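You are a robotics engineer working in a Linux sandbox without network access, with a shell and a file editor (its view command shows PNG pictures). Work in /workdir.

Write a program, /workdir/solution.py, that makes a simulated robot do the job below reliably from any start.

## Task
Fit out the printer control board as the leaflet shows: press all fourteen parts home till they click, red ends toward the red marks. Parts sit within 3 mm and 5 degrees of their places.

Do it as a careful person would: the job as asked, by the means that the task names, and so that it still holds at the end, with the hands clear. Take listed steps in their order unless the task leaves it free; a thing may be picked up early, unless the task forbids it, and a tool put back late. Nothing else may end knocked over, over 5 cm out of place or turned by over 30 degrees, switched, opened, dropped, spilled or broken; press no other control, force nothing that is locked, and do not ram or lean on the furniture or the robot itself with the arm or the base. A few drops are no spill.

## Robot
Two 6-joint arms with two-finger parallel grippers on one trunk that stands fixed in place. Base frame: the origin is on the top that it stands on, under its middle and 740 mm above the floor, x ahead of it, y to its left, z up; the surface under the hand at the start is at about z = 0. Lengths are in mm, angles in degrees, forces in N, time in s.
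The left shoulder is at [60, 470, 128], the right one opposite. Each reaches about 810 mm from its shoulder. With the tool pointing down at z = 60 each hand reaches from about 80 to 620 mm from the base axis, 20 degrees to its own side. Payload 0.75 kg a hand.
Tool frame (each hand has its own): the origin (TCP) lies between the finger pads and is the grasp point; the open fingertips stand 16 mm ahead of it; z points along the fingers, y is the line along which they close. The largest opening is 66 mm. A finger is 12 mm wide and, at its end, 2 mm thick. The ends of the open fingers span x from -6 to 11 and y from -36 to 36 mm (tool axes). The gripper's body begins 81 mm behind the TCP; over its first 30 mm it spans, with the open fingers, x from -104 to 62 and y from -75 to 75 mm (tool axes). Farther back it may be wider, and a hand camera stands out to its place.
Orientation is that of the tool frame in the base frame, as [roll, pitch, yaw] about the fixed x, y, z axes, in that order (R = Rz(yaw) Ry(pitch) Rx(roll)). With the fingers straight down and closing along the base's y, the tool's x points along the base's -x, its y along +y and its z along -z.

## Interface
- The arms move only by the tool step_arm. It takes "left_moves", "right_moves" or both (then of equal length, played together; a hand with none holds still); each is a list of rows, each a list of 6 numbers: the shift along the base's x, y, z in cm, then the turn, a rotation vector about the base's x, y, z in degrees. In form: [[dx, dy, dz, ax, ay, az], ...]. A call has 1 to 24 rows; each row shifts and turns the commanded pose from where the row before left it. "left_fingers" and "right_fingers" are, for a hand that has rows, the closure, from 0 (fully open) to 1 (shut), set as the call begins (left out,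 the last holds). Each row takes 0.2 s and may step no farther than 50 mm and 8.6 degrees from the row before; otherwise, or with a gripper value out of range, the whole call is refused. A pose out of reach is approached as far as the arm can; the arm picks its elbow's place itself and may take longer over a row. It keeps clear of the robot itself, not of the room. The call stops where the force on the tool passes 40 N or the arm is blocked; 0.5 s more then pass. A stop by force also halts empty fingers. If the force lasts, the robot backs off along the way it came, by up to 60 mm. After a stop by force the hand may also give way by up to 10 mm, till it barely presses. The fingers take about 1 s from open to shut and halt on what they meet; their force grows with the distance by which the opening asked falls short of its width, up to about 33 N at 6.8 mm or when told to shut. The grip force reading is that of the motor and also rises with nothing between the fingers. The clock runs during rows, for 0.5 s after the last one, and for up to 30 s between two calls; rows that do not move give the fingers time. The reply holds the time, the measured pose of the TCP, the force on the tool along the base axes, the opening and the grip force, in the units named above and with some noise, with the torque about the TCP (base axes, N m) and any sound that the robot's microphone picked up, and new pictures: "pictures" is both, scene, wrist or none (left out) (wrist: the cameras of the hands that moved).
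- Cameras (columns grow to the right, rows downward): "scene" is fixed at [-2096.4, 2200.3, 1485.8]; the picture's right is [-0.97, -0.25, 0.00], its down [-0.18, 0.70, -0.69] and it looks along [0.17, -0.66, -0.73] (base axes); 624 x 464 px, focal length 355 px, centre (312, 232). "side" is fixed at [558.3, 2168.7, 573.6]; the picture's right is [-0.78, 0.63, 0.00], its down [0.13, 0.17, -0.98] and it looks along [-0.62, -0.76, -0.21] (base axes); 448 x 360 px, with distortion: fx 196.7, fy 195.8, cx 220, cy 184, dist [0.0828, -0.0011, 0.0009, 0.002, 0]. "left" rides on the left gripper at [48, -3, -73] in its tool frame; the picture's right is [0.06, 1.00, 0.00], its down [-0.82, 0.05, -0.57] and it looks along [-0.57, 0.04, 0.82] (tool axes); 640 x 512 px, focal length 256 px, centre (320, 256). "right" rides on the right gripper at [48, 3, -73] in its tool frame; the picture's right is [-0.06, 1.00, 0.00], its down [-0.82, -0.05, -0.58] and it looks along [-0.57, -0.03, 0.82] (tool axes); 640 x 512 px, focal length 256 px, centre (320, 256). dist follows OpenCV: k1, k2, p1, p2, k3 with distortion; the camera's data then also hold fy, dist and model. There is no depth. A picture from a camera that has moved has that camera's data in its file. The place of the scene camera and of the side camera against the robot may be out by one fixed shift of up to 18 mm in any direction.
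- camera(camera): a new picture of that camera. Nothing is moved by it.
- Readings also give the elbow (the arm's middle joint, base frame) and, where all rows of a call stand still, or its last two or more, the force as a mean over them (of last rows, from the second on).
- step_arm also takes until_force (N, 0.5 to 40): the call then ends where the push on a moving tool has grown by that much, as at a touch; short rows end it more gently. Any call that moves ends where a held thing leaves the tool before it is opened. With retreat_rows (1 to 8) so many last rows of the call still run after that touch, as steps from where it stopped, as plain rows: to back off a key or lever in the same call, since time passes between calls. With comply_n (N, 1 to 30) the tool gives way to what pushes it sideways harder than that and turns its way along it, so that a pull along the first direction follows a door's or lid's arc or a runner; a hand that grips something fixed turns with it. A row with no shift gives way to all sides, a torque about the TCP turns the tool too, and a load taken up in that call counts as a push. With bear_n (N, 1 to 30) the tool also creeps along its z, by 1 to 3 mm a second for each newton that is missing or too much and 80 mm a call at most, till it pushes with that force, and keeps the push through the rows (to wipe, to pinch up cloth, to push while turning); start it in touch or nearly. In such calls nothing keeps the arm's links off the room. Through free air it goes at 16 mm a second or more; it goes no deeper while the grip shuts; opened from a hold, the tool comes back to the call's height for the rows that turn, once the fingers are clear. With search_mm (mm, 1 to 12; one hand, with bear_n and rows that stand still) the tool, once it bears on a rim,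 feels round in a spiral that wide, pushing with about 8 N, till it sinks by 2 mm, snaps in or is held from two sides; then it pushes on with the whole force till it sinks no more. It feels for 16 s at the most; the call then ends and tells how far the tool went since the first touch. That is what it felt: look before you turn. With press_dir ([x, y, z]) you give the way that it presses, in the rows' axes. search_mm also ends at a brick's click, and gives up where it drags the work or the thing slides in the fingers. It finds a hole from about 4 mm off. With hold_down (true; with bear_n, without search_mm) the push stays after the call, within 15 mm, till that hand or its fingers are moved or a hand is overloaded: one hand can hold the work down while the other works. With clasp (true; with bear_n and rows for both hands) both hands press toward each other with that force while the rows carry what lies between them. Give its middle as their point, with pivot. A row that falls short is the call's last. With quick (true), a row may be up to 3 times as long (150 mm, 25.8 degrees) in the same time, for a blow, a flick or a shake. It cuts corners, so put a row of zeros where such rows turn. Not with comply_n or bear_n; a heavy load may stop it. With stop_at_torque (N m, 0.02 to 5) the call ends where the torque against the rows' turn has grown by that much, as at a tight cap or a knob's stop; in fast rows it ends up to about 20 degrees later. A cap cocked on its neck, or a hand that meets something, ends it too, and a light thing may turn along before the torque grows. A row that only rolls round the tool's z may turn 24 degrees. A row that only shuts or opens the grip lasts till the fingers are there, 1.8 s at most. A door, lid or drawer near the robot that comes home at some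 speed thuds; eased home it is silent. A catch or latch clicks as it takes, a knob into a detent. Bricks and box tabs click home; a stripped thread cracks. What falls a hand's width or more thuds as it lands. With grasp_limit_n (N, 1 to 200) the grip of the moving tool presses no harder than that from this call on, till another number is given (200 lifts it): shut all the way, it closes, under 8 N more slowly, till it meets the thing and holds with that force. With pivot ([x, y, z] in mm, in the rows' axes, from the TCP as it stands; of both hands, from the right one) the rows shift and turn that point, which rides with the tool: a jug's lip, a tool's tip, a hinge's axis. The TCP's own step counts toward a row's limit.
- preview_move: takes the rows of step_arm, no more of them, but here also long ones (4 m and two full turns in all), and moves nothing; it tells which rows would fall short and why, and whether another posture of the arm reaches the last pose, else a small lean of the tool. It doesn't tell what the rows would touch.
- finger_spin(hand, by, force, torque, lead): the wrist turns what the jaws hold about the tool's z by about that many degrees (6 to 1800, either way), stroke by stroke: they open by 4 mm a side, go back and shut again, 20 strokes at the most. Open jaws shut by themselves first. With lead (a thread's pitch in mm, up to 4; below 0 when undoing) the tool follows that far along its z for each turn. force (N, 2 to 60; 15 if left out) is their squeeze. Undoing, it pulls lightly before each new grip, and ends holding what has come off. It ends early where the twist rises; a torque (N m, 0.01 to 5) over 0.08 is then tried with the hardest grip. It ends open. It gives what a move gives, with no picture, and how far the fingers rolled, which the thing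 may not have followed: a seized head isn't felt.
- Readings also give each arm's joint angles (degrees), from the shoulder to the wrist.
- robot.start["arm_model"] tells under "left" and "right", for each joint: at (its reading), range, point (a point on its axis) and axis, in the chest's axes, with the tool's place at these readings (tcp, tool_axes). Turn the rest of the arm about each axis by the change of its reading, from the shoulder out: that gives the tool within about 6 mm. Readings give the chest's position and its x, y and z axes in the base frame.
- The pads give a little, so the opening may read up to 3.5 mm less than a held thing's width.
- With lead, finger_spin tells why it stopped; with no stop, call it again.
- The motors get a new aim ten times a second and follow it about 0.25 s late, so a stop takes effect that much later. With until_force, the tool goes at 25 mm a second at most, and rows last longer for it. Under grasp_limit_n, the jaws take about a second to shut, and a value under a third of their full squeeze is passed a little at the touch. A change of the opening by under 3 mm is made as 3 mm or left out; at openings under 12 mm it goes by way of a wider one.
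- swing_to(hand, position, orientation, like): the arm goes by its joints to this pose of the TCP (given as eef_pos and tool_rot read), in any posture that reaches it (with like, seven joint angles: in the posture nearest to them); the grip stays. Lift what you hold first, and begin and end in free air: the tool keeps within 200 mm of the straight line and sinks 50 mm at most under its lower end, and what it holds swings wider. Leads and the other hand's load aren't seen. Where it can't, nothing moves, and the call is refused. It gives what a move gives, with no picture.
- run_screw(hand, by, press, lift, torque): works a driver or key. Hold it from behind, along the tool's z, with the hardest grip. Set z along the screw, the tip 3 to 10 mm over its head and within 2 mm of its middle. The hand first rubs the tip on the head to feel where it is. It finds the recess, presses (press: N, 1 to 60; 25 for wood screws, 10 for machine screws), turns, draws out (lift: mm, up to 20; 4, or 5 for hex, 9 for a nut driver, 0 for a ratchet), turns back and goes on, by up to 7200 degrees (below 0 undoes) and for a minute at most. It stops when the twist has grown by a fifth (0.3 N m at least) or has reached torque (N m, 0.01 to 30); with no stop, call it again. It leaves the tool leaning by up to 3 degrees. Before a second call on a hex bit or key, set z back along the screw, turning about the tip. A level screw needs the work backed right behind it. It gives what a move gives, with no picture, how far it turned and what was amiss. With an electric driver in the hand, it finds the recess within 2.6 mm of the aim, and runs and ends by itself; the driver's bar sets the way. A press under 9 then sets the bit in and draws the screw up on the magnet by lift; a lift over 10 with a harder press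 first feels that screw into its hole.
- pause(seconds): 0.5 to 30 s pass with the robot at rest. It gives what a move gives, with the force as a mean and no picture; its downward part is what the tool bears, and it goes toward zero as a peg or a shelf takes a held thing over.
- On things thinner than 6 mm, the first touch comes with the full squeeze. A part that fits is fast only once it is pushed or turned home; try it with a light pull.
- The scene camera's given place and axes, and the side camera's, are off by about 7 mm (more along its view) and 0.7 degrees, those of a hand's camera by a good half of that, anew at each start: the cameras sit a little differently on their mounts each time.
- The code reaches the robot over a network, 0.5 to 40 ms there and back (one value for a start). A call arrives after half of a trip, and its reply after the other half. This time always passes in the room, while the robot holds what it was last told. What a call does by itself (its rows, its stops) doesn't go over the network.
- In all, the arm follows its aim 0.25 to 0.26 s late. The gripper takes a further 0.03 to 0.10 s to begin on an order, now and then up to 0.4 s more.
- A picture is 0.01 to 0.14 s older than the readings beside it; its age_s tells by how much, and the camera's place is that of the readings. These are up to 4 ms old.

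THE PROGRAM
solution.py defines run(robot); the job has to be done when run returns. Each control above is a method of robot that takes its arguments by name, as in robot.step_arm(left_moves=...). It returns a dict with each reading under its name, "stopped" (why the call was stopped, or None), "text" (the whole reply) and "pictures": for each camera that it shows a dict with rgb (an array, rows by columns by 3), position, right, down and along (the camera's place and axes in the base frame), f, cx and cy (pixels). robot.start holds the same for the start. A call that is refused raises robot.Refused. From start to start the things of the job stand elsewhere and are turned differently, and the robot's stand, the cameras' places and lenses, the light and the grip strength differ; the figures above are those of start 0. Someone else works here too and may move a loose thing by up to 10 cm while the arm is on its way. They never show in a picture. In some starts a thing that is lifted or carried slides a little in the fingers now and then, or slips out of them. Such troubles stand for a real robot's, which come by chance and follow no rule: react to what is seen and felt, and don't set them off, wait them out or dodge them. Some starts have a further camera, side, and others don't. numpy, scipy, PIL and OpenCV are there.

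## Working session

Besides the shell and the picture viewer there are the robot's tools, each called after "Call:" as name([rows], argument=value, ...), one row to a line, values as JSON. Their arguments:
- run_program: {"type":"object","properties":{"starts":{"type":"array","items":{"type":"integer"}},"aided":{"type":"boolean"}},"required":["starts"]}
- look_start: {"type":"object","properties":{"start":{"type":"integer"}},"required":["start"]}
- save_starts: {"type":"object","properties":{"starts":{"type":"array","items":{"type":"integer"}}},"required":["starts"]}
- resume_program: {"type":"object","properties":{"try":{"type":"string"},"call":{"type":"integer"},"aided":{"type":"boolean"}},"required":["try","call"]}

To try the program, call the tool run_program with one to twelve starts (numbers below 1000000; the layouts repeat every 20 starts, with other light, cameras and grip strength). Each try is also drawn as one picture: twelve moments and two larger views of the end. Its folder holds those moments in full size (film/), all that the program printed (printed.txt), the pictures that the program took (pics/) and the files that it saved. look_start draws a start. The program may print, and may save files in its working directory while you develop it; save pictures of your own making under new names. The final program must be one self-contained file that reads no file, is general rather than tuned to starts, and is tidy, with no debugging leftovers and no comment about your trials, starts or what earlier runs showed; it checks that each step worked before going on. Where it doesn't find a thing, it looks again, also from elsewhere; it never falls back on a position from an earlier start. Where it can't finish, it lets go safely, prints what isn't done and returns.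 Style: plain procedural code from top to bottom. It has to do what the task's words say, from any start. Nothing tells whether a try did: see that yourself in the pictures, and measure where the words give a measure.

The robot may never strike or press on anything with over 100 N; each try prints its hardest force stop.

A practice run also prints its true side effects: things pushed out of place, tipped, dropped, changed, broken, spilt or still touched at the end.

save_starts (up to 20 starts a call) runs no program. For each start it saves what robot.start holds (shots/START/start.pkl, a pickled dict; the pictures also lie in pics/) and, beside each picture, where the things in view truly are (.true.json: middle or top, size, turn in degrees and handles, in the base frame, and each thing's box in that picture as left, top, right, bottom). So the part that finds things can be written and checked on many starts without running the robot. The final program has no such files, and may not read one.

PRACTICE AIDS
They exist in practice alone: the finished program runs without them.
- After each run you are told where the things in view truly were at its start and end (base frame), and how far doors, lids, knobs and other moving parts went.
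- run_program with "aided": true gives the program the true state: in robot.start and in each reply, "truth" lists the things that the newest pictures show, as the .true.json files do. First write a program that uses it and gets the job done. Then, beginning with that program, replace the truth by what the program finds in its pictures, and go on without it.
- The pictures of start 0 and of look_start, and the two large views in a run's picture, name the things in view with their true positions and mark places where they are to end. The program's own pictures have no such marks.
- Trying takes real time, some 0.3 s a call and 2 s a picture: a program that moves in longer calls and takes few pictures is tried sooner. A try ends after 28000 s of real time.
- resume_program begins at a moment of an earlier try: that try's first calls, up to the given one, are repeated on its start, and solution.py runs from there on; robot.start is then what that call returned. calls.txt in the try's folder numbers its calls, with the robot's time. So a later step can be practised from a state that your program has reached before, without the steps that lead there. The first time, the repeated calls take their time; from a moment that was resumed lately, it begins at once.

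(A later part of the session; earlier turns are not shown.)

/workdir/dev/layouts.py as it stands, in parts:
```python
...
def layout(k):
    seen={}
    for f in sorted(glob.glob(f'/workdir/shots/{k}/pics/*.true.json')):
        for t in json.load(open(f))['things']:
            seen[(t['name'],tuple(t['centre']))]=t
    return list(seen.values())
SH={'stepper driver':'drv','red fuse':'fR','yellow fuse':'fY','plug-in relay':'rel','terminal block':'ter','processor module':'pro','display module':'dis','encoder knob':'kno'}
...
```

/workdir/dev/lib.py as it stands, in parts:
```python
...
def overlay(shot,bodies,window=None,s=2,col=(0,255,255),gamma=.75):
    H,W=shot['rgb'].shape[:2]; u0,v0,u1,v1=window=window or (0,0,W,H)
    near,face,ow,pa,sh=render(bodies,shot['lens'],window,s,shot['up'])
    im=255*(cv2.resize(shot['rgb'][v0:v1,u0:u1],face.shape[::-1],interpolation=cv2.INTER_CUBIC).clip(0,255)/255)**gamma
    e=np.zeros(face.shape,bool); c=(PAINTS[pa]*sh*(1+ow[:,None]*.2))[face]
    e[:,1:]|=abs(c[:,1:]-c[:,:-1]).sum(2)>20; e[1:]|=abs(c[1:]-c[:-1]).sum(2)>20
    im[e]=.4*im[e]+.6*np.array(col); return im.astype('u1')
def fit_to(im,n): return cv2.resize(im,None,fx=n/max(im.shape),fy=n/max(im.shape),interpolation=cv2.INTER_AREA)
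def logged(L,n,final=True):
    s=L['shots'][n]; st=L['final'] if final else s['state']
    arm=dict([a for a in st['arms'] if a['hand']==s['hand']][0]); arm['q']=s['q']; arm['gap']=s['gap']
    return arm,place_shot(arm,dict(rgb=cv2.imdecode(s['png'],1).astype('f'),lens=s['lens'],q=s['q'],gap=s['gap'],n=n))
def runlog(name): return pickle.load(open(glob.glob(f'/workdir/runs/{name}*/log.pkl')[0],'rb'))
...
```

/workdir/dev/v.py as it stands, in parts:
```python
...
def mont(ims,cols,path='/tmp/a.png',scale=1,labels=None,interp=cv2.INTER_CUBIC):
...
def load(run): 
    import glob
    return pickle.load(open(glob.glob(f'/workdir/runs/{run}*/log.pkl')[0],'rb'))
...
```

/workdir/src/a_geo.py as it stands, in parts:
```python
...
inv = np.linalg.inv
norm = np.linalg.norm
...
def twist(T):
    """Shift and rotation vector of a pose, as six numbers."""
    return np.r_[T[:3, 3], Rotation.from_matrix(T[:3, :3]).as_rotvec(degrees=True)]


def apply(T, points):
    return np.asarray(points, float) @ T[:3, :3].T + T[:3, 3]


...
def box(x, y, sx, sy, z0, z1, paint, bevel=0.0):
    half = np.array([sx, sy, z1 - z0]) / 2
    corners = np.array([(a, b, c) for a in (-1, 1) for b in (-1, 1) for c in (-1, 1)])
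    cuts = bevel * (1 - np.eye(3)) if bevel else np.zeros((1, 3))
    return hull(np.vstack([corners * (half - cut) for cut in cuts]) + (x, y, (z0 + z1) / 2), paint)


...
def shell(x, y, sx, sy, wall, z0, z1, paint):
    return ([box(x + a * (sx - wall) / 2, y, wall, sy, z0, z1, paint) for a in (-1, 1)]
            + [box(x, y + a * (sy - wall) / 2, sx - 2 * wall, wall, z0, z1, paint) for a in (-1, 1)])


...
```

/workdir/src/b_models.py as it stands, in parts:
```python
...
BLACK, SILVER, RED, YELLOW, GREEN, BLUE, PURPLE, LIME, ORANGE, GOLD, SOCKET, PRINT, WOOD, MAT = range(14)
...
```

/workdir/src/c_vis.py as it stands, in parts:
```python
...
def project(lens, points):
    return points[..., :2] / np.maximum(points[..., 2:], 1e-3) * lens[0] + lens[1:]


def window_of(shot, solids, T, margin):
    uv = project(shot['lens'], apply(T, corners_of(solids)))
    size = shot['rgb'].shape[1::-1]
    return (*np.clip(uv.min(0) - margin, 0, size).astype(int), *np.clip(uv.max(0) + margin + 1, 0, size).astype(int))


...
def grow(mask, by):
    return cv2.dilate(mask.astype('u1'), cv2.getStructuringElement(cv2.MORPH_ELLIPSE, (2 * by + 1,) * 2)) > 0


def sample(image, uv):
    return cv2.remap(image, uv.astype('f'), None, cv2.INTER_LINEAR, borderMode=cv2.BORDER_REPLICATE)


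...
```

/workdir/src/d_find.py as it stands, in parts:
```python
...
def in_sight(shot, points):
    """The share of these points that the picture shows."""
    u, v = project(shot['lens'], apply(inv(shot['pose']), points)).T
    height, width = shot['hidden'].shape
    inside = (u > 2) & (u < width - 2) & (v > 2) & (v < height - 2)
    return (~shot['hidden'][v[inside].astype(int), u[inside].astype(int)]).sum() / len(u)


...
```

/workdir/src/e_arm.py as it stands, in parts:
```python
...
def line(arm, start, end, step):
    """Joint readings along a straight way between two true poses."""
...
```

```bash
cd /workdir; ls runs; cat runs/014*/trace.txt | cut -c1-220
```

```text
002_start1
003_start0
004_start0
005_start0
005_start3
006_start0
007_start0
008_start0
008_start3
009_start12
010_start0
011_start0
011_start5
013_start101
013_start119
013_start126
013_start148
013_start153
013_start176
014_start4
[41/25] ==== 0 display
[45/27] examine left display [459.4 129.9   8.7] t11.4 -> display [459.5 130.6   9.6] t12.5
[45/27] pick left w 46 gap 61 tilt 0 cost 0.3 home
[52/29]   held 0.61 [ 0.3  0.1  0.1  0.5  0.6 -0.1] 1  tip [0.  0.  7.7] gap 44.9
[52/29]  picked True 44.9 (np.float64(6.986518888102035), array([-0.5,  0.3,  0.1]), array([ 0.1, -0.1,  0.1]))
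[54/30]   held 0.68 [-0.2  0.   0.1  0.2 -0.6 -0.2] 1  tip [ 0.  -0.1  7.6] gap 44.9
[54/30]   board 0.68 [ 0.2  0.1  0.2 -0.1 -0.2 -0. ]
[63/30]     ['heard: snap'] stopped in row 2 (left hand): it sank and bears again, or is held from two sides; the commanded pose is now the measured one
[63/30]   press True [-0.1 -1.1  8.7 -0.   0.1  0. ] [-0.3  0.4  5.2  0.4 -0.1  0. ] [ 0.7  0.7 -1.2  0.9 -1.  -0.1] [ 4.1 -5.9  4.5]
[65/30] ==== 1 processor
[67/32] examine left processor [113.6  10.1   7.2] t10.5 -> processor [113.5   9.2   5.7] t9.6
[67/32] pick left w 26 gap 41 tilt 0 cost 0.5 home
[73/34]   held 0.74 [-0.2  0.2 -0.7  0.4  0.6 -0.2] 1  tip [ 0.7 -0.1  9.7] gap 24.2
[73/34]  picked True 24.2 (np.float64(9.63446741918868), array([ 0.3,  0.4, -0.1]), array([ 0.5, -0.1, -0. ]))
[75/35]   held 0.83 [-0.   0.1  0.1  0.1 -0.1 -0.3] 1  tip [ 0.7 -0.1  9.7] gap 24.6
[75/35]   board 0.58 [ 0.2 -0.2  0.1  0.  -0.  -0. ]
[84/35]     [] stopped in row 2 (left hand): it sank and bears again, or is held from two sides; the commanded pose is now the measured one
[84/35]   press False [-0.7  0.3  7.8  0.4 -0.2  0.1] [ 1.3  0.4  7.   0.2 -0.4  0.1] [ 0.8 -0.6  1.1  0.7 -1.4 -0.2] [ 3.  -3.8  2.3]
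[85/36]   held 0.32 [-1.  -0.1  1.1  1.  -6.2 -1.3] 16  tip [ 0.3 -0.1  9.5] gap 21.1
[85/36]   board 0.61 [ 0.5 -0.2  0.2  0.  -0.   0.1]
[91/36]     [] stopped in row 2 (left hand): it sank and bears again, or is held from two sides; the commanded pose is now the measured one
[91/36]   press False [-0.1 -0.2  7.1 -0.3  0.3  0.2] [-1.1 -0.3  5.7  0.2  0.  -0.1] [ 1.5 -0.6  0.5  1.8 -2.4 -0.1] [ 1.5 -1.8  1.4]
[92/37]   held 0.30 [-1.   0.2  2.3  0.2 -3.6  0.1] 1  tip [ 0.3 -0.2  9.6] gap 20.7
[92/37]   board 0.62 [ 0.3 -0.1  0.1  0.  -0.   0. ]
[101/37]     [] stopped in row 2 (left hand): it sank and bears again, or is held from two sides; the commanded pose is now the measured one
[101/37]   press False [ 0.2 -0.3  7.7 -0.2 -0.6 -0.1] [ 0.4 -0.3  5.6  0.  -0.3 -0.2] [ 1.6 -0.5  0.9  2.1 -1.3  0. ] [-2.8  4.1 -0.9]
[103/38]   held 0.33 [-0.1  0.  -0.1  0.8  1.2 -1.3] 1  tip [ 0.2 -0.2  9.6] gap 20.7
[109/40] examine left processor [113.5   9.2   5.7] t20.0 -> processor [113.1  11.3   6. ] t9.8
[109/40] pick left w 26 gap 41 tilt 0 cost 0.5 home
[114/42]   held 0.74 [-0.4 -0.   0.2  0.2  0.5  0. ] 1  tip [0.6 0.  8.6] gap 25.0
[114/42]  picked True 25.0 (np.float64(9.027702787084053), array([0.4, 0.5, 0.1]), array([ 0.3, -0. ,  0. ]))
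[116/43]   held 0.71 [ 0.1  0.   0.1  0.  -0.  -0.2] 1  tip [0.7 0.  8.6] gap 25.0
[116/43]   board 0.58 [ 0.2 -0.1  0.1  0.  -0.1 -0. ]
[121/43]     ['heard: snap'] stopped in row 2 (left hand): it sank and bears again, or is held from two sides; the commanded pose is now the measured one
[121/43]   press True [-0.1 -0.   7.9 -0.   0.4  0.3] [-0.4 -0.2  6.2  0.2 -0.1  0.4] [ 2.7  0.4 -2.   1.4 -2.2 -0.2] [ 1.6 -2.3  2.2]
[123/43] ==== 2 driver
[126/45] examine left driver [246.3 376.2  11.8] t11.4 -> driver [246.  376.   11.8] t9.8
[126/45] pick left w 10.1 gap 25.1 tilt 0 cost 0.1 home
[137/46]  picked False 25.4 (np.float64(8.958562675160188), array([-0.4,  0.3,  0.4]), array([0.4, 0. , 0.4]))
[139/48] examine left driver [396.6 252.1  11.8] t11.0 -> driver [397.1 251.9  12.6] t10.6
[139/48] pick left w 10.1 gap 25.1 tilt 0 cost 0.4 home
[144/50]   held 0.77 [ 0.7 -0.  -0.2 -0.   1.7 -0.3] 1  tip [-0.6  0.  13.6] gap 9.0
[144/50]  picked True 9.0 (np.float64(10.30830083027064), array([0.5, 0.2, 0.2]), array([0.1, 0.3, 0.6]))
[146/51]   held 0.80 [ 0.4 -0.  -0.6 -0.   0.1 -0.2] 1  tip [-0.5  0.  13.6] gap 9.0
[146/51]   board 0.53 [ 0.4 -0.2  0.2 -0.  -0.1 -0.1]
[155/51]     ['heard: snap'] stopped in row 2 (left hand): it sank and bears again, or is held from two sides; the commanded pose is now the measured one
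[155/51]   press True [-0.6  0.3  9.6  0.1  0.1  0.1] [ 0.  -0.5  1.4  0.   0.2 -0.2] [-0.1  0.3 -0.8  1.5  1.5 -0.2] [-5.1  4.6 -4.3]
[157/51] ==== 3 driver
[159/53] examine left driver [175.9 172.7  11.7] t10.3 -> driver [176.5 172.6  10.4] t10.7
[159/53] pick left w 10.1 gap 25.1 tilt 1 cost 0.1 home
[167/55]   held 0.70 [ 0.7 -0.  -0.5 -0.   1.  -0.1] 1  tip [ 0.5 -0.  13.7] gap 9.0
[167/55]  picked True 9.0 (np.float64(9.43070965644847), array([-0. , -0.1,  0.3]), array([ 0.2, -0.4, -0. ]))
[169/56]   held 0.60 [ 0.2  0.  -0.1 -0.   0.3  0.1] 1  tip [ 0.4 -0.  13.7] gap 9.0
[169/56]   board 0.54 [ 0.2 -0.2  0.2 -0.1  0.1  0.1]
[178/56]     ['heard: snap'] stopped in row 2 (left hand): it sank and bears again, or is held from two sides; the commanded pose is now the measured one
[178/56]   press True [-0.1 -1.3  8.5 -0.2 -0.1 -0.2] [ 0.3 -1.9  5.3 -0.2 -0.  -0.1] [-0.3  0.2 -0.5  0.6  0.9 -0.3] [-3.3  3.6 -1.9]
[180/56] ==== 4 driver
[182/58] examine left driver [246.  376.   11.8] t9.8 -> driver [246.3 376.4  11.7] t11.3
[182/58] pick left w 10.1 gap 25.1 tilt 0 cost 0.1 home
[192/60]   held 0.71 [ 0.4  0.  -1.1  0.   0.5 -0. ] 1  tip [ 0.5  0.  11.9] gap 9.0
[192/60]  picked True 9.0 (np.float64(8.333190865757192), array([ 0.4, -0. ,  0.4]), array([-0.1, -0.1,  0.5]))
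[194/61]   held 0.63 [ 0.   0.  -0.4 -0.2  0.3  0.2] 1  tip [ 0.7  0.  11.8] gap 9.0
[194/61]   board 0.53 [ 0.3 -0.   0.3 -0.  -0.1  0. ]
[198/61]     ['heard: snap'] stopped in row 2 (left hand): it sank and bears again, or is held from two sides; the commanded pose is now the measured one
[198/61]   press True [-0.  -0.1  8.   0.2 -0.2 -0.1] [ 0.  -0.8  3.9  0.1 -0.1 -0.1] [-0.3  0.4 -1.2  1.8  1.3 -0.1] [ 5.8 -6.3  3.6]
[200/61] ==== 5 driver
[205/63] examine right driver [470.9 -28.3  11.9] t9.1 -> driver [470.9 -30.1  12.8] t11.7
[205/63] pick right w 12.7 gap 27.7 tilt 16 cost 0.9 home
[213/65]   held 0.72 [ 0.7 -0.  -3.1 -0.1  2.4  0.4] 1  tip [-1.7  0.3 16.8] gap 11.7
[213/65]  picked True 11.7 (np.float64(9.857257054035152), array([-1.1,  1.2,  0.1]), array([-1.1, -0.2,  2.1]))
[214/66]   held 0.76 [ 1.3  0.  -3.5 -0.2  1.2  0.2] 1  tip [-1.7  0.1 16.6] gap 11.7
[214/66]   board 0.52 [-0.3  0.4  0.1 -0.1  0.1  0.2]
[223/66]     ['heard: snap'] stopped in row 2 (right hand): it sank and bears again, or is held from two sides; the commanded pose is now the measured one
[223/66]   press True [-1.4 -1.   9.4 -0.2  0.5 -0.2] [-0.5 -0.5  5.4 -0.3  0.1 -0.2] [ 0.2 -1.3 -1.1 -2.2  0.5 -0.1] [-3.8 -4.2 -3.1]
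[225/66] ==== 6 relay
[230/68] examine left relay [408.4 191.3  15.4] t10.9 -> relay [408.4 191.6  17.3] t12.8
[230/68] pick left w 22 gap 37 tilt 0 cost 0.2 home
[238/70]   held 0.54 [ 0.4  0.  -0.9 -0.3 -1.5  0.2] 1  tip [ 0.  -0.3 17.3] gap 20.7
[238/70]  picked True 20.7 (np.float64(9.34380459395817), array([-0.1,  0.7,  0.5]), array([-0.1,  0. ,  0.6]))
[239/71]   held 0.62 [-0.4 -0.   0.6 -0.1  3.4  0. ] 1  tip [ 0.  -0.2 17.3] gap 20.7
[239/71]   board 0.54 [ 0.4 -0.1  0.2 -0.1 -0.1 -0. ]
[248/71]     ['heard: snap'] stopped in row 2 (left hand): it sank and bears again, or is held from two sides; the commanded pose is now the measured one
[248/71]   press True [ 0.7  1.  11.3 -0.2 -0.4  0. ] [ 0.8  2.3  8.2  0.1 -0.1 -0.1] [-0.3  0.2  0.2 -0.4  0.6 -0. ] [-3.8  3.7 -1.8]
[250/71] ==== 7 relay
[252/73] examine left relay [318.3 283.6  15.4] t10.8 -> relay [319.  283.2  16.7] t12.5
[252/73] pick left w 22 gap 37 tilt 0 cost 0.2 home
[259/75]   held 0.41 [  0.3   0.    1.1   0.1 -31.8   0. ] 16 SLID tip [ 0.   3.6 15.9] gap 20.7
[259/75]  picked True 20.7 (np.float64(9.420644297746891), array([ 0. ,  0.2, -0.6]), array([0.3, 0. , 0.8]))
[261/76]   held 0.37 [ 0.2 -0.   0.8 -0.1  3.9 -0.2] 1  tip [-0.   4.  15.9] gap 20.7
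[261/76]   board 0.58 [ 0.2 -0.1  0.  -0.1 -0.1 -0. ]
[264/76]     [] stopped in row 2 (left hand): it sank and bears again, or is held from two sides; the commanded pose is now the measured one
[264/76]   press False [-0.1 -0.1 10.7 -0.1  0.2 -0.4] [-0.  -0.3  5.8 -0.1 -0.2  0.1] [ 0.1 -1.4  2.6 -0.2 -0.7  0.1] [-5.   6.6 -4.7]
[265/77]   held 0.35 [-1.1 -0.   0.7 -0.3 -1.4  0.1] 1  tip [-0.   3.6 15.9] gap 20.7
[265/77]   board 0.58 [ 0.  -0.   0.3 -0.1 -0.1 -0.1]
[274/77]     [] stopped in row 2 (left hand): it sank and bears again, or is held from two sides; the commanded pose is now the measured one
[274/77]   press False [-0.2 -0.3 10.9  0.1 -0.3  0.1] [ 0.   1.   7.5  0.3 -0.4  0.1] [ 0.2 -0.8  2.3  0.1 -1.1 -0. ] [-3.5  5.2 -3.6]
[275/78]   held 0.35 [-0.6 -0.1  0.  -0.4 -1.8 -0.1] 1  tip [-0.   3.4 15.9] gap 20.7
[275/78]   board 0.58 [-0.   0.2  0.3 -0.1 -0.2 -0.1]
[284/78]     [] stopped in row 2 (left hand): it sank and bears again, or is held from two sides; the commanded pose is now the measured one
[284/78]   press False [ 0.3  0.3 12.  -0.  -0.5  0. ] [ 0.4  1.1  7.4  0.5 -0.4  0.1] [ 0.3 -0.7  2.3  0.1  0.  -0. ] [-5.   7.4 -4.5]
[287/79]   held 0.46 [-3.8  0.1 -1.2  0.3 14.3  0. ] 16 SLID tip [-0.  -0.2 14.4] gap 20.7
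[295/81] examine left relay [319.  283.2  16.7] t20.0 -> relay [317.8 284.4  16.9] t12.3
[295/81] pick left w 22 gap 37 tilt 0 cost 0.2 home
[302/83]   held 0.42 [  2.1   0.   -0.1   0.1 -31.2  -0.1] 16 SLID tip [-0.   6.  18.8] gap 21.1
[302/83]  picked True 21.1 (np.float64(9.003183596249103), array([ 0.1, -0.1, -0.2]), array([ 0.5, -0. ,  0.3]))
[304/84]   held 0.66 [-5.2 -0.1  0.1  0.2 16.4 -0.3] 16 SLID tip [-0.   1.4 17.6] gap 20.7
[304/84]   board 0.56 [ 0.1  0.   0.1 -0.1 -0.1  0. ]
[310/84]     ['heard: snap'] stopped in row 2 (left hand): it sank and bears again, or is held from two sides; the commanded pose is now the measured one
[310/84]   press True [ 0.2 -0.  11.4  0.2  0.1  0. ] [-0.2 -0.9  7.1  0.2 -0.2  0. ] [ 0.2 -0.2  0.8  0.9 -0.9  0. ] [-2.1  3.5  0.5]
[312/84] ==== 8 yellow fuse
[316/86] examine right yellow fuse L [ 413.5 -106.     3.2] t10.0 -> yellow fuse L [ 415.3 -108.3    7.2] t9.9
[316/86] pick right w 19 gap 34 tilt 0 cost 6.5 [ 135. -120.    3.]
[323/87]     [] stopped in row 2 (right hand): the force on the tool passed its limit at 44 N (the readings are from after the stop); the commanded pose is now the measured one
[327/87]  picked False 33.9 (np.float64(13.077826705523924), array([0.4, 0.2, 0.3]), array([-0.2,  0.1,  1.7]))
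[329/89] examine right yellow fuse L [ 415.3 -108.3    7.2] t9.9 -> yellow fuse L [430.6 -95.    5.8] t12.5
[329/89] pick right w 19 gap 34 tilt 0 cost 6.5 [ 135. -120.    3.]
[339/90]     [] stopped in row 1 (right hand): the force on the tool passed its limit at 40 N (the readings are from after the stop); the commanded pose is now the measured one
[339/91]   held 0.81 [-0.9  0.2 -0.3  0.4  1.1  0.6] 1  tip [-0.1 -3.1 14. ] gap 20.3
[339/91]  picked True 20.3 (np.float64(11.03045573843888), array([-0.3,  0.1, -0.6]), array([-0.4, -0. ,  0.9]))
[341/92]   held 0.29 [ 1.6 -0.  -3.7 -0.1 26.8  0. ] 16 SLID tip [-0.  -5.4 15.4] gap 21.4
[345/92]     [] stopped in row 6 (right hand): the force on the tool passed its limit at 41 N (the readings are from after the stop); the commanded pose is now the measured one
[353/94] examine left yellow fuse L [ 135. -120.    3.] t20.0 -> None
[360/98] examine right yellow fuse L [429.6 -96.1   3.1] t12.2 -> yellow fuse L [430.7 -93.9   6.1] t11.2
[360/98] pick right w 19 gap 34 tilt 0 cost 6.5 [ 135. -120.    3.]
[370/100]   held 0.83 [-5.8  0.   0.1  0.2 -1.2 -0.6] 16 SLID tip [-0.  -1.7  8.5] gap 17.9
[370/100]  picked True 17.9 (np.float64(12.496254532239549), array([ 0. , -0.1,  0.1]), array([-0.5,  0.7,  0.2]))
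[372/101]   held 0.64 [-0.2  0.   1.3 -0.   2.   0.2] 1  tip [-0.  -1.5  8.7] gap 17.9
[381/103] examine left yellow fuse L [ 135. -120.    3.] t20.0 -> yellow fuse L [ 135.1 -118.6    2.7] t12.6
[381/103] pick left w 19 gap 34 tilt 50 cost 3.3 home
[390/105]   held 0.65 [0.1 0.  0.3 0.  1.2 0. ] 1  tip [ 0.   1.7 12.9] gap 17.9
[390/105]  picked True 17.9 (np.float64(9.331462709852842), array([ 0.3, -0.8,  0.6]), array([1.4, 0.3, 0.1]))
[392/106]   held 0.81 [ 0.3  0.   0.3 -0.1 -1.8  0.2] 1  tip [ 0.   2.  12.9] gap 17.9
[392/106]   board 0.61 [ 1.  -0.2 -0.  -0.1 -0.3  0.1]
[396/106]     ['heard: snap'] stopped in row 2 (left hand): it sank and bears again, or is held from two sides; the commanded pose is now the measured one
[396/106]   press True [ 0.1  0.1  8.5 -0.   0.  -0.2] [-0.8  0.   7.  -0.1  0.4 -0.1] [-0.8 -2.   0.5 -2.   1.5 -0.1] [-0.7  1.7  2.1]
[398/106] ==== 9 red fuse
[400/108] examine left red fuse L [214.   66.2   3. ] t11.6 -> red fuse L [215.5  66.4   4.9] t13.6
[400/108] pick left w 19 gap 34 tilt 0 cost 7.0 [225. -60.   3.]
[408/110]   held 0.89 [-0.2  0.1 -0.   0.1  0.4 -0.7] 1  tip [ 0.  -3.4 13.6] gap 17.9
[408/110]  picked True 17.9 (np.float64(12.980496772868783), array([-0.1, -0.1, -0.2]), array([-0.1,  0.4,  0.6]))
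[410/111]   held 0.84 [-0.  -0.  -0.1 -0.1 -0.4 -0.1] 1  tip [ 0.  -3.4 13.7] gap 17.9
[416/113] examine left red fuse L [225. -60.   3.] t20.0 -> red fuse L [225.1 -60.7   4.7] t14.5
[416/113] pick left w 19 gap 34 tilt 50 cost 3.8 home
[425/115]   held 0.66 [-0.8 -0.  -0.1 -0.3  0.4  0.4] 1  tip [-0.   1.  13.5] gap 17.6
[425/115]  picked True 17.6 (np.float64(9.208397983440674), array([ 0.8, -0.2, -1. ]), array([0.2, 1.1, 0.8]))
[427/116]   held 0.88 [-0.5  0.   1.   0.1 -1.8 -0. ] 1  tip [ 0.   1.  13.5] gap 17.6
[427/116]   board 0.51 [-0.   0.2 -0.4  0.  -0.2  0.1]
[434/116]     ['heard: snap'] stopped in row 2 (left hand): it sank and bears again, or is held from two sides; the commanded pose is now the measured one
[434/116]   press True [ 0.3 -0.2 10.6  0.2 -0.1  0. ] [ 0.1 -0.1  7.   0.1 -0.4  0.1] [ 0.4  0.8  2.1  0.3 -1.3  0.3] [ 7.8 -4.3  4.3]
[436/116] ==== 10 knob
[439/118] examine left knob [ 64.3 131.7   8.4] t11.7 -> knob [ 64.5 131.4   7.6] t12.9
[439/118] pick left w 18 gap 33 tilt 0 cost 0.0 home
[443/120]   held 0.86 [-0.6 -0.   0.4  0.1 -0.4 -0. ] 1  tip [-0.2  0.8  5. ] gap 16.8
[443/120]  picked True 16.8 (np.float64(11.121133466691388), array([-0.2, -0. ,  0.3]), array([ 0. , -0.1, -0.5]))
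[445/121]   held 0.79 [-0.4 -0.   0.6  0.1 -0.2 -0. ] 1  tip [-0.2  0.8  5. ] gap 16.8
[445/121]   board 0.48 [ 0.  -0.2  0.2  0.  -0.3  0.1]
[451/121]     ['heard: snap'] stopped in row 2 (left hand): it sank and bears again, or is held from two sides; the commanded pose is now the measured one
[451/121]   press True [ 0.2  0.3 13.7 -0.3 -0.   0.1] [ 0.3  0.7  8.7 -0.3 -0.3 -0. ] [ 0.3  0.  -0.2 -1.6 -1.1 -0.2] [ 1.4 -3.8  1.7]
[453/121] ==== 11 terminal
[458/123] examine right terminal [167.9  -6.7  12.5] t10.7 -> terminal [168.4  -7.2  11.5] t11.6
[458/123] pick right w 17 gap 32 tilt 0 cost 0.1 home
[465/125]   held 0.62 [-0.2 -0.1  0.6 -0.1  0.3  0.1] 1  tip [ 0.   0.6 14.8] gap 16.0
[465/125]  picked True 16.0 (np.float64(9.442919923927635), array([ 0.1, -0.1, -0.2]), array([-0.6,  0.5,  0.4]))
[467/126]   held 0.69 [-0.1  0.   0.2  0.1  0.7 -0.1] 1  tip [ 0.   0.6 14.8] gap 16.0
[467/126]   board 0.48 [ 0.4  0.2  0.1 -0.1 -0.2  0.1]
[470/126]     ['heard: snap'] stopped in row 2 (right hand): it sank and bears again, or is held from two sides; the commanded pose is now the measured one
[470/126]   press True [-0.  -0.3 11.3  0.3  0.3  0.1] [ 0.8 -0.8  6.7 -0.2 -0.3  0.1] [ 1.  -0.7 -1.2 -2.1 -3.   0.1] [ 0.5  1.4 -0.7]
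[472/126] ==== 12 terminal
[474/128] examine right terminal [ 178.6 -154.4   12.5] t9.3 -> terminal [ 179.  -154.7   12. ] t11.1
[474/128] pick right w 17 gap 32 tilt 0 cost 0.1 home
[483/130]   held 0.57 [-0.4 -0.1  0.6 -0.1  0.3 -0. ] 1  tip [ 0.   0.2 13.4] gap 16.0
[483/130]  picked True 16.0 (np.float64(8.632122137418936), array([ 0.1, -0.2,  0.2]), array([-0.3,  0.3,  0.5]))
[485/131]   held 0.67 [-0.2  0.1  0.3  0.3 -0.1  0.1] 1  tip [-0.   0.2 13.4] gap 16.0
[485/131]   board 0.40 [ 0.7  0.3 -0.1 -0.2  0.  -0. ]
[494/131]     ['heard: snap'] stopped in row 2 (right hand): it sank and bears again, or is held from two sides; the commanded pose is now the measured one
[494/131]   press True [ 0.  -0.  11.5 -0.1 -0.5  0. ] [ 2.  -1.6  7.7 -0.2 -0.4  0. ] [ 0.6 -0.2 -1.2 -1.2 -2.3  0.1] [-3.6 -6.  -4.3]
[496/131] ==== 13 terminal
[498/133] examine right terminal [ 297.  -224.1   12.5] t9.2 -> terminal [ 297.1 -224.5   12. ] t11.6
[498/133] pick right w 17 gap 32 tilt 0 cost 0.3 home
[509/135]   held 0.66 [ 0.2  0.  -0.3  0.2 -0.2 -0. ] 1  tip [ 0.  -0.9 11.2] gap 16.0
[509/135]  picked True 16.0 (np.float64(10.552199020191994), array([-0.1, -0.4,  0.3]), array([-0.7,  0.2,  0.7]))
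[511/136]   held 0.71 [0.1 0.  0.1 0.  0.4 0.1] 1  tip [ 0.  -0.9 11.2] gap 16.0
[511/136]   board 0.67 [ 0.5  0.2  0.1  0.  -0.1  0.1]
[520/136]     ['heard: snap'] stopped in row 2 (right hand): it sank and bears again, or is held from two sides; the commanded pose is now the measured one
[520/136]   press True [-0.3 -0.5 12.2 -0.1  0.  -0.2] [ 0.2 -0.3  3.3  0.   0.1 -0.2] [-0.5  0.3 -0.8  0.6  0.9  0.1] [-0.7 -2.6 -1.3]
```

View /workdir/start0/pics/000_right.png

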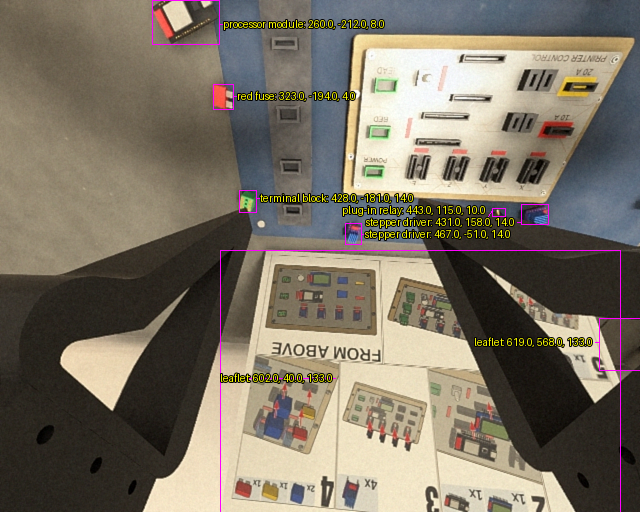

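```bash
cd /workdir; cat dev/layouts.py; cat dev/v.py; ls shots | head -30; ls shots/0 shots/0/pics; python3 -c "
import json
d=json.load(open('shots/0/pics/000_right.true.json'))
print(json.dumps(d)[:3000])"
```

```text
import json,glob,numpy as np
def layout(k):
    seen={}
    for f in sorted(glob.glob(f'/workdir/shots/{k}/pics/*.true.json')):
        for t in json.load(open(f))['things']:
            seen[(t['name'],tuple(t['centre']))]=t
    return list(seen.values())
SH={'stepper driver':'drv','red fuse':'fR','yellow fuse':'fY','plug-in relay':'rel','terminal block':'ter','processor module':'pro','display module':'dis','encoder knob':'kno'}
if __name__=='__main__':
    names=set()
    for k in range(20):
        L=layout(k); names|={t['name'] for t in L}
    print(names)
    for k in range(20):
        L=layout(k)
        print(k,' '.join(f"{t['name'][:3] if t['name'] not in SH else SH[t['name']]}({t['centre'][0]:.0f},{t['centre'][1]:.0f}{',L' if t['tilt']>45 else ''})" for t in sorted(L,key=lambda t:t['centre'][1]) if t['centre'][1]<480 and t['centre'][1]>-600 and -100<t['centre'][0]<700))
import cv2,numpy as np,pickle
def mont(ims,cols,path='/tmp/a.png',scale=1,labels=None,interp=cv2.INTER_CUBIC):
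    ims=[cv2.resize(np.ascontiguousarray(i),None,fx=scale,fy=scale,interpolation=interp if scale>=1 else cv2.INTER_AREA) for i in ims]
    H=max(i.shape[0] for i in ims);W=max(i.shape[1] for i in ims)
    rows=(len(ims)+cols-1)//cols
    M=np.zeros((H*rows,W*cols,3),np.uint8)
    for k,i in enumerate(ims):
        M[k//cols*H:k//cols*H+i.shape[0],k%cols*W:k%cols*W+i.shape[1]]=i
        if labels is not None: cv2.putText(M,str(labels[k]),(k%cols*W+3,k//cols*H+14),0,0.5,(255,255,0),1,cv2.LINE_AA)
    cv2.imwrite(path,M[:,:,::-1])
def load(run): 
    import glob
    return pickle.load(open(glob.glob(f'/workdir/runs/{run}*/log.pkl')[0],'rb'))
def pic(r): return r['pictures'][r['hand']]
def ortho(p,x0,x1,y0,y1,z,s=4):
    X,Y=np.meshgrid(np.arange(x1,x0,-1/s),np.arange(y1,y0,-1/s),indexing='ij')
    P=np.stack([X,Y,X*0+z],-1)-p['position']
    d=P@p['along'];u=p['cx']+p['f']*(P@p['right'])/d;v=p['cy']+p['f']*(P@p['down'])/d
    return cv2.remap(p['rgb'],(u-.5).astype('f'),(v-.5).astype('f'),cv2.INTER_CUBIC)
def plot(series,W=1300,H=220,path='/tmp/a.png'):
    ims=[]
    for title,ys in series:
        im=np.full((H,W,3),255,np.uint8); al=np.concatenate([np.ravel(y) for y in ys]); lo,hi=np.nanmin(al),np.nanmax(al); hi+=1e-6
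        Y=lambda y:int(H-8-(y-lo)/(hi-lo)*(H-24))
        for t in np.linspace(lo,hi,5): cv2.line(im,(40,Y(t)),(W,Y(t)),(225,225,225)); cv2.putText(im,f'{t:.1f}',(0,Y(t)+4),0,.38,(0,0,0))
        for y,c in zip(ys,[(200,0,0),(0,150,0),(0,0,220),(200,120,0),(150,0,150),(0,150,150)]):
            pts=[(int(45+i*(W-50)/max(len(y)-1,1)),Y(v)) for i,v in enumerate(y) if np.isfinite(v)]
            cv2.polylines(im,[np.array(pts)],False,c,1,cv2.LINE_AA)
        cv2.putText(im,title,(60,12),0,.45,(0,0,0)); ims.append(im)
    cv2.imwrite(path,np.vstack(ims)[:,:,::-1])
0
1
10
11
12
13
14
15
16
17
18
19
2
3
4
5
6
7
8
9
shots/0:
pics
start.pkl

shots/0/pics:
000_left.json
000_left.png
000_left.true.json
000_right.json
000_right.png
000_right.true.json
000_scene.json
000_scene.png
000_scene.true.json
000_side.json
000_side.png
000_side.true.json
{"time_s": 0.0, "things": [{"name": "stepper driver", "centre": [431.0, 158.0, 14.0], "size": [16.0, 21.0, 23.0], "yaw": -162.0, "tilt": 0, "foot_top_z": [2.0, 25.0], "box": [521, 204, 548, 224]}, {"name": "stepper driver", "centre": [467.0, -51.0, 14.0], "size": [16.0, 21.0, 23.0], "yaw": -103.0, "tilt": 0, "foot_top_z": [2.0, 25.0], "box": [345, 223, 361, 244]}, {"name": "red fuse", "centre": [323.0, -194.0, 4.0], "size": [19.0, 5.0, 19.0], "yaw": -13.0, "tilt": 99, "foot_top_z": [0.0, 9.0], "box": [213, 84, 233, 109]}, {"name": "plug-in relay", "centre": [410.0, 279.0, 17.0], "size": [22.0, 16.0, 30.0], "yaw": -4.0, "tilt": 0, "foot_top_z": [2.0, 32.0]}, {"name": "plug-in relay", "centre": [443.0, 115.0, 10.0], "size": [22.0, 16.0, 30.0], "yaw": -60.0, "tilt": 90, "foot_top_z": [2.0, 18.0], "box": [492, 208, 505, 216]}, {"name": "terminal block", "centre": [428.0, -181.0, 14.0], "size": [17.0, 14.0, 24.0], "yaw": -18.0, "tilt": 0, "foot_top_z":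 [2.0, 26.0], "box": [239, 190, 256, 212]}, {"name": "processor module", "centre": [260.0, -212.0, 8.0], "size": [53.0, 26.0, 14.0], "yaw": -70.0, "tilt": 3, "foot_top_z": [0.0, 16.0], "box": [152, 0, 219, 44]}, {"name": "scrap tray", "centre": [350.0, 383.0, 13.0], "size": [110.0, 85.0, 22.0], "yaw": -90.0, "tilt": 0, "foot_top_z": [2.0, 24.0]}, {"name": "leaflet", "centre": [602.0, 40.0, 133.0], "size": [420.0, 193.0, 265.0], "yaw": -90.0, "tilt": 0, "foot_top_z": [0.0, 265.0], "box": [220, 250, 620, 512]}, {"name": "worn gear", "centre": [405.0, 538.0, 9.0], "size": [17.0, 17.0, 14.0], "yaw": -90.0, "tilt": 0, "foot_top_z": [2.0, 16.0]}, {"name": "leaflet", "centre": [619.0, 568.0, 133.0], "size": [420.0, 193.0, 265.0], "yaw": -90.0, "tilt": 0, "foot_top_z": [0.0, 265.0], "box": [599, 318, 640, 370]}]}
```

```bash
cd /workdir; ./py dev/layouts.py | cut -c1-330; python3 - <<'E'
import sys; sys.path.insert(0,'dev')
from layouts import *
for k in range(20):
    for t in layout(k):
        if t['name'] in SH and (t['foot_top_z'][0]>2.5 or 6<t['tilt']<84 or t['tilt']>96): print(k,t['name'],t['centre'],t['tilt'],t['foot_top_z'])
E
```

```text
{'new gear', 'menu knob', 'red fuse', 'processor module', 'leaflet', 'stepper driver', 'display module', 'plug-in relay', 'yellow fuse', 'scrap tray', 'terminal block', 'cooling fan', 'worn gear'}
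0 pro(260,-212) fR(323,-194,L) ter(428,-181) drv(467,-51) lea(602,40) rel(443,115,L) drv(431,158) rel(410,279) scr(350,383)
1 ter(282,-204) fY(483,-96,L) ter(472,-55) drv(451,-3) ter(505,46,L) dis(243,58) lea(616,66) drv(486,97) rel(293,221) rel(383,254) scr(350,383) new(215,453)
2 fY(398,-236,L) dis(250,-231) ter(200,-216) pro(128,-89) fR(207,-39,L) ter(215,35) lea(620,73) men(196,75) rel(237,119) ter(442,162) drv(247,192) drv(360,195) drv(448,201) rel(313,212) drv(406,214) scr(350,383)
3 fY(350,-258,L) ter(492,-194) ter(174,-120) ter(452,-32) dis(232,43) lea(619,48) drv(171,54) fR(477,59,L) rel(188,119) men(481,136) drv(243,187) pro(473,231) rel(169,235) drv(292,237) drv(254,295) scr(350,383)
4 ter(293,-227) ter(175,-156) fY(412,-112,L) drv(468,-34) ter(166,-9) pro(111,8) lea(619,48) fR(213,64,L) dis(458,127) men(63,130) drv(175,170) rel(407,189) drv(396,249) rel(318,281) drv(246,374) scr(350,383)
5 pro(277,-322) dis(352,-308) fR(411,-287,L) ter(342,-183) ter(443,-163) drv(450,-28) drv(414,185) scr(350,283) wor(405,438) lea(619,468)
6 ter(212,-173) fR(122,-135,L) ter(69,-130) men(418,-117) lea(564,-40) ter(380,-2) dis(140,27) pro(87,106) rel(322,126) drv(366,128) drv(212,137) fY(337,176,L) drv(169,205) drv(225,211) rel(482,248) scr(300,333)
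7 fR(266,-150,L) fY(356,-146,L) dis(468,25) ter(468,99) lea(616,112) rel(437,191) drv(255,205) rel(343,224) ter(403,249) drv(472,262) drv(330,320) scr(350,433)
8 ter(311,-288) ter(463,-118) dis(244,-62) lea(623,-19) drv(439,28) drv(248,86) rel(339,136,L) drv(373,190) drv(516,231) pro(427,233) scr(350,333)
9 dis(278,-253) ter(350,-223,L) fR(212,-186,L) ter(382,-169,L) drv(449,-90) men(470,-9) drv(145,-2) lea(621,56) ter(477,96) drv(183,108) rel(259,108) rel(136,190) fY(382,208,L) pro(224,227) drv(317,234) scr(350,383)
10 ter(397,-256) fY(248,-202,L) rel(432,-24) men(219,-2) drv(435,22) lea(605,51) ter(216,66) ter(235,105) drv(462,175) dis(378,197) drv(296,223) rel(259,284) drv(417,294) scr(350,383) new(215,453)
11 ter(438,-238) ter(328,-81) drv(435,-64) rel(244,-12) men(464,13) lea(619,48) fR(482,121,L) drv(481,173) ter(404,215) pro(335,224) scr(350,383) new(215,452)
12 fR(306,-237,L) drv(354,-75) rel(256,-68) lea(605,10) drv(461,179) rel(378,185) drv(301,192) drv(259,297) scr(350,383)
13 ter(336,-419,L) rel(337,-286,L) fR(231,-251,L) lea(620,-155) fY(483,-135,L) drv(433,-87) drv(199,-80) pro(449,-15) dis(374,-12) men(250,17) drv(205,22) rel(476,80) drv(459,169) scr(350,183) wor(405,338) lea(619,368)
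14 ter(413,-285) ter(258,-219,L) drv(381,-177) pro(100,-142) drv(431,-134) rel(227,-130) drv(168,-94) ter(210,-92) fY(469,-14,L) lea(622,27) fR(134,54,L) dis(330,80) men(247,87) rel(405,93) drv(330,130) scr(350,283)
15 rel(248,-62) pro(442,-60) lea(619,-52) drv(257,135) drv(378,158) drv(322,165) rel(442,252) scr(350,283) wor(405,438) lea(619,468)
16 fY(281,-180,L) dis(442,-161) ter(204,-159) lea(611,-130) drv(251,25) drv(319,79) rel(389,94) men(286,136) drv(504,180) rel(424,182) scr(350,283) new(215,353) wor(405,438) lea(619,468)
17 ter(322,-253) ter(389,-139,L) ter(230,-119) drv(453,-109) fY(449,-61,L) lea(608,-3) drv(241,70) drv(473,72) men(248,144) drv(312,161) scr(350,333) new(215,403)
18 dis(190,-263) ter(104,-231,L) ter(105,-133,L) drv(189,-119) pro(59,-86) fR(128,-63,L) fY(422,-51,L) rel(185,-47) lea(569,-2) drv(383,35) ter(162,42) rel(403,108) men(140,186) drv(381,201) drv(298,221) scr(300,333)
19 ter(455,-278) fR(480,-231,L) rel(446,-188) lea(615,-181) ter(202,-91) drv(428,-25) rel(363,-11,L) drv(269,-2) ter(378,13) dis(318,67) drv(370,76) pro(541,103) scr(350,183) new(215,253) wor(405,338)
0 red fuse [323.0, -194.0, 4.0] 99 [0.0, 9.0]
1 stepper driver [486.0, 97.0, 12.0] 9 [0.0, 25.0]
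4 yellow fuse [412.0, -112.0, 8.0] 90 [5.0, 10.0]
6 terminal block [212.0, -173.0, 17.0] 0 [5.0, 29.0]
9 stepper driver [183.0, 108.0, 12.0] 9 [0.0, 25.0]
14 terminal block [258.0, -219.0, 12.0] 90 [5.0, 19.0]
```

```bash
cd /workdir; cat > dev/t_rack.py <<'E'
from lib import *
ims=[]
for name in ['013_start101','013_start119','013_start126','013_start148','013_start153','013_start176','014_start4']:
    L=runlog(name); B=L['final']['board']
    s=2; X,Y=np.meshgrid(np.arange(150,-170,-1/s),np.arange(-100,-230,-1/s),indexing='ij')
    P=apply(B,np.stack([X,Y,X*0-15],-1))
    best=np.full(X.shape,-1e9); out=np.zeros(X.shape+(3,),'u1')
    for n in range(min(len(L['shots']),28)):
        arm,sh=logged(L,n)
        uv=project(sh['lens'],apply(inv(sh['pose']),P))
        u,v=uv[...,0],uv[...,1]; ok=(u>2)&(u<637)&(v>2)&(v<509)
        ok&=~grow(sh['hidden'],5)[np.clip(v,0,511).astype(int),np.clip(u,0,639).astype(int)]
        d=P-sh['pose'][:3,3]; sc=np.where(ok,-norm(d[...,:2],axis=2)-0.5*norm(d,axis=2),-1e9)
        m=sc>best; best[m]=sc[m]; out[m]=(255*(sample(sh['rgb'],uv-.5)/255)**.7)[m]
    ims.append(out); print(name,twist(B))
mont(ims,7,scale=.8)
E
./py dev/t_rack.py
```

```text
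013_start101 [350.1   47.71  19.89   0.03  -0.04  -0.2 ]
013_start119 [ 345.66 -151.05   18.74    0.05    0.06    0.11]
013_start126 [292.85  -1.11  19.81   0.23  -0.01   0.71]
013_start148 [345.96   1.46  17.74  -0.01   0.08   0.65]
013_start153 [ 343.28 -154.84   19.45    0.01   -0.19   -0.02]
013_start176 [339.03 -51.81  17.48  -0.15   0.02   0.15]
014_start4 [347.02  50.27  19.27   0.06   0.04   0.25]
```

View /tmp/a.png

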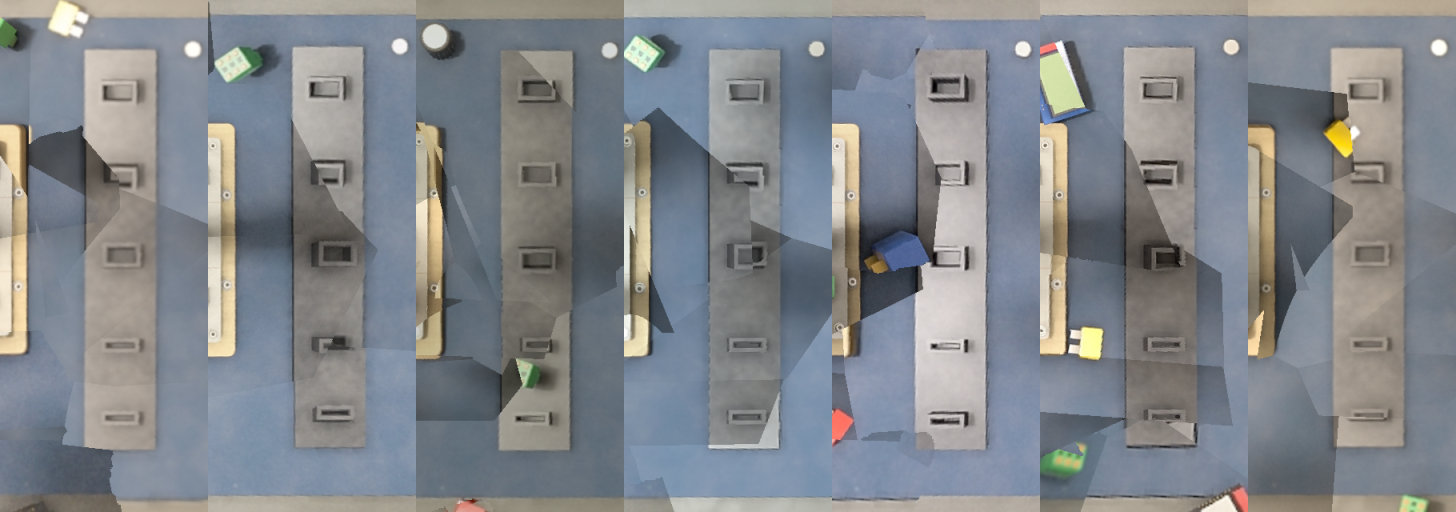

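```bash
cd /workdir; cat > dev/t_rack2.py <<'E'
from lib import *
from scipy.optimize import minimize
shots=[]
for name in ['013_start101','013_start119','013_start126','013_start148','013_start153','013_start176','014_start4']:
    L=runlog(name); B=L['final']['board']
    c=[]
    for n in range(len(L['shots'])):
        s=L['shots'][n]; d=norm(s['pose'][:3,3]-apply(B,(0,-175,-10)))
        if d<260: c.append((d,n))
    for d,n in sorted(c)[:4]:
        arm,sh=logged(L,n); 
        if in_sight(sh,apply(B,[(x,-175,-10) for x in (94,42,-9,-65,-110)]))>.55: shots.append((sh,B,name,n))
print(len(shots))
def rack(h1=8,h2=8,dx=0,dy=0):
    return [box(-5+dx,-175+dy,250,44,-18,-15,SOCKET)]+[s for x in (94,42,-9) for s in shell(x+dx,-175+dy,12.6,21,2.4,-15,-15+h1,SOCKET)]+[s for x in (-65,-110) for s in shell(x+dx,-175+dy,7.5,21,2.4,-15,-15+h2,SOCKET)]
ims=[]
for sh,B,name,n in shots[::2][:8]:
    b=(rack(),inv(sh['pose'])@B)
    ims.append(fit_to(overlay(sh,[b],window_of(sh,*b,8),3,gamma=.6),480))
mont(ims,4)
pickle.dump(shots,open('/tmp/rackshots.pkl','wb'))
E
./py dev/t_rack2.py
```

```text
8
```

View /tmp/a.png

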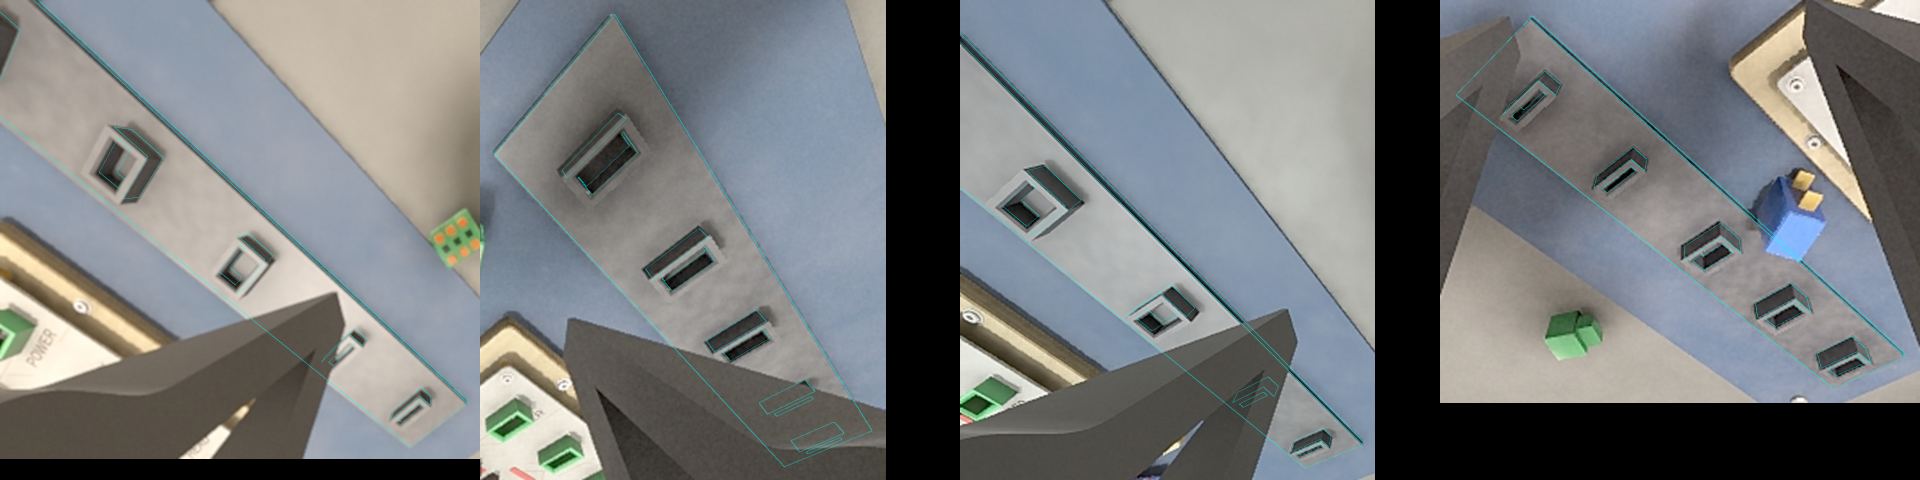

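```bash
cd /workdir; cat > dev/t_mat.py <<'E'
from lib import *
ims=[]
for name in ['013_start101','013_start119','013_start126','013_start148','013_start153','013_start176']:
    L=runlog(name); B=L['final']['board']
    s=.8; X,Y=np.meshgrid(np.arange(220,-320,-1/s),np.arange(500,-400,-1/s),indexing='ij')
    P=apply(B,np.stack([X,Y,X*0-18],-1))
    best=np.full(X.shape,-1e9); out=np.zeros(X.shape+(3,),'u1')
    for n in range(min(len(L['shots']),34)):
        arm,sh=logged(L,n)
        uv=project(sh['lens'],apply(inv(sh['pose']),P))
        u,v=uv[...,0],uv[...,1]; ok=(u>2)&(u<637)&(v>2)&(v<509)
        ok&=~grow(sh['hidden'],5)[np.clip(v,0,511).astype(int),np.clip(u,0,639).astype(int)]
        d=P-sh['pose'][:3,3]; sc=np.where(ok,-norm(d[...,:2],axis=2)+0.3*abs(d[...,2]),-1e9)
        m=sc>best; best[m]=sc[m]; out[m]=(255*(sample(sh['rgb'],uv-.5)/255)**.7)[m]
    for y in range(-400,500,100): cv2.line(out,(int((500-y)*s),0),(int((500-y)*s),8),(255,0,0)); cv2.putText(out,str(y),(int((500-y)*s),20),0,.35,(255,0,0))
    ims.append(out)
mont(ims,2)
E
./py dev/t_mat.py
```

```text
(no output)
```

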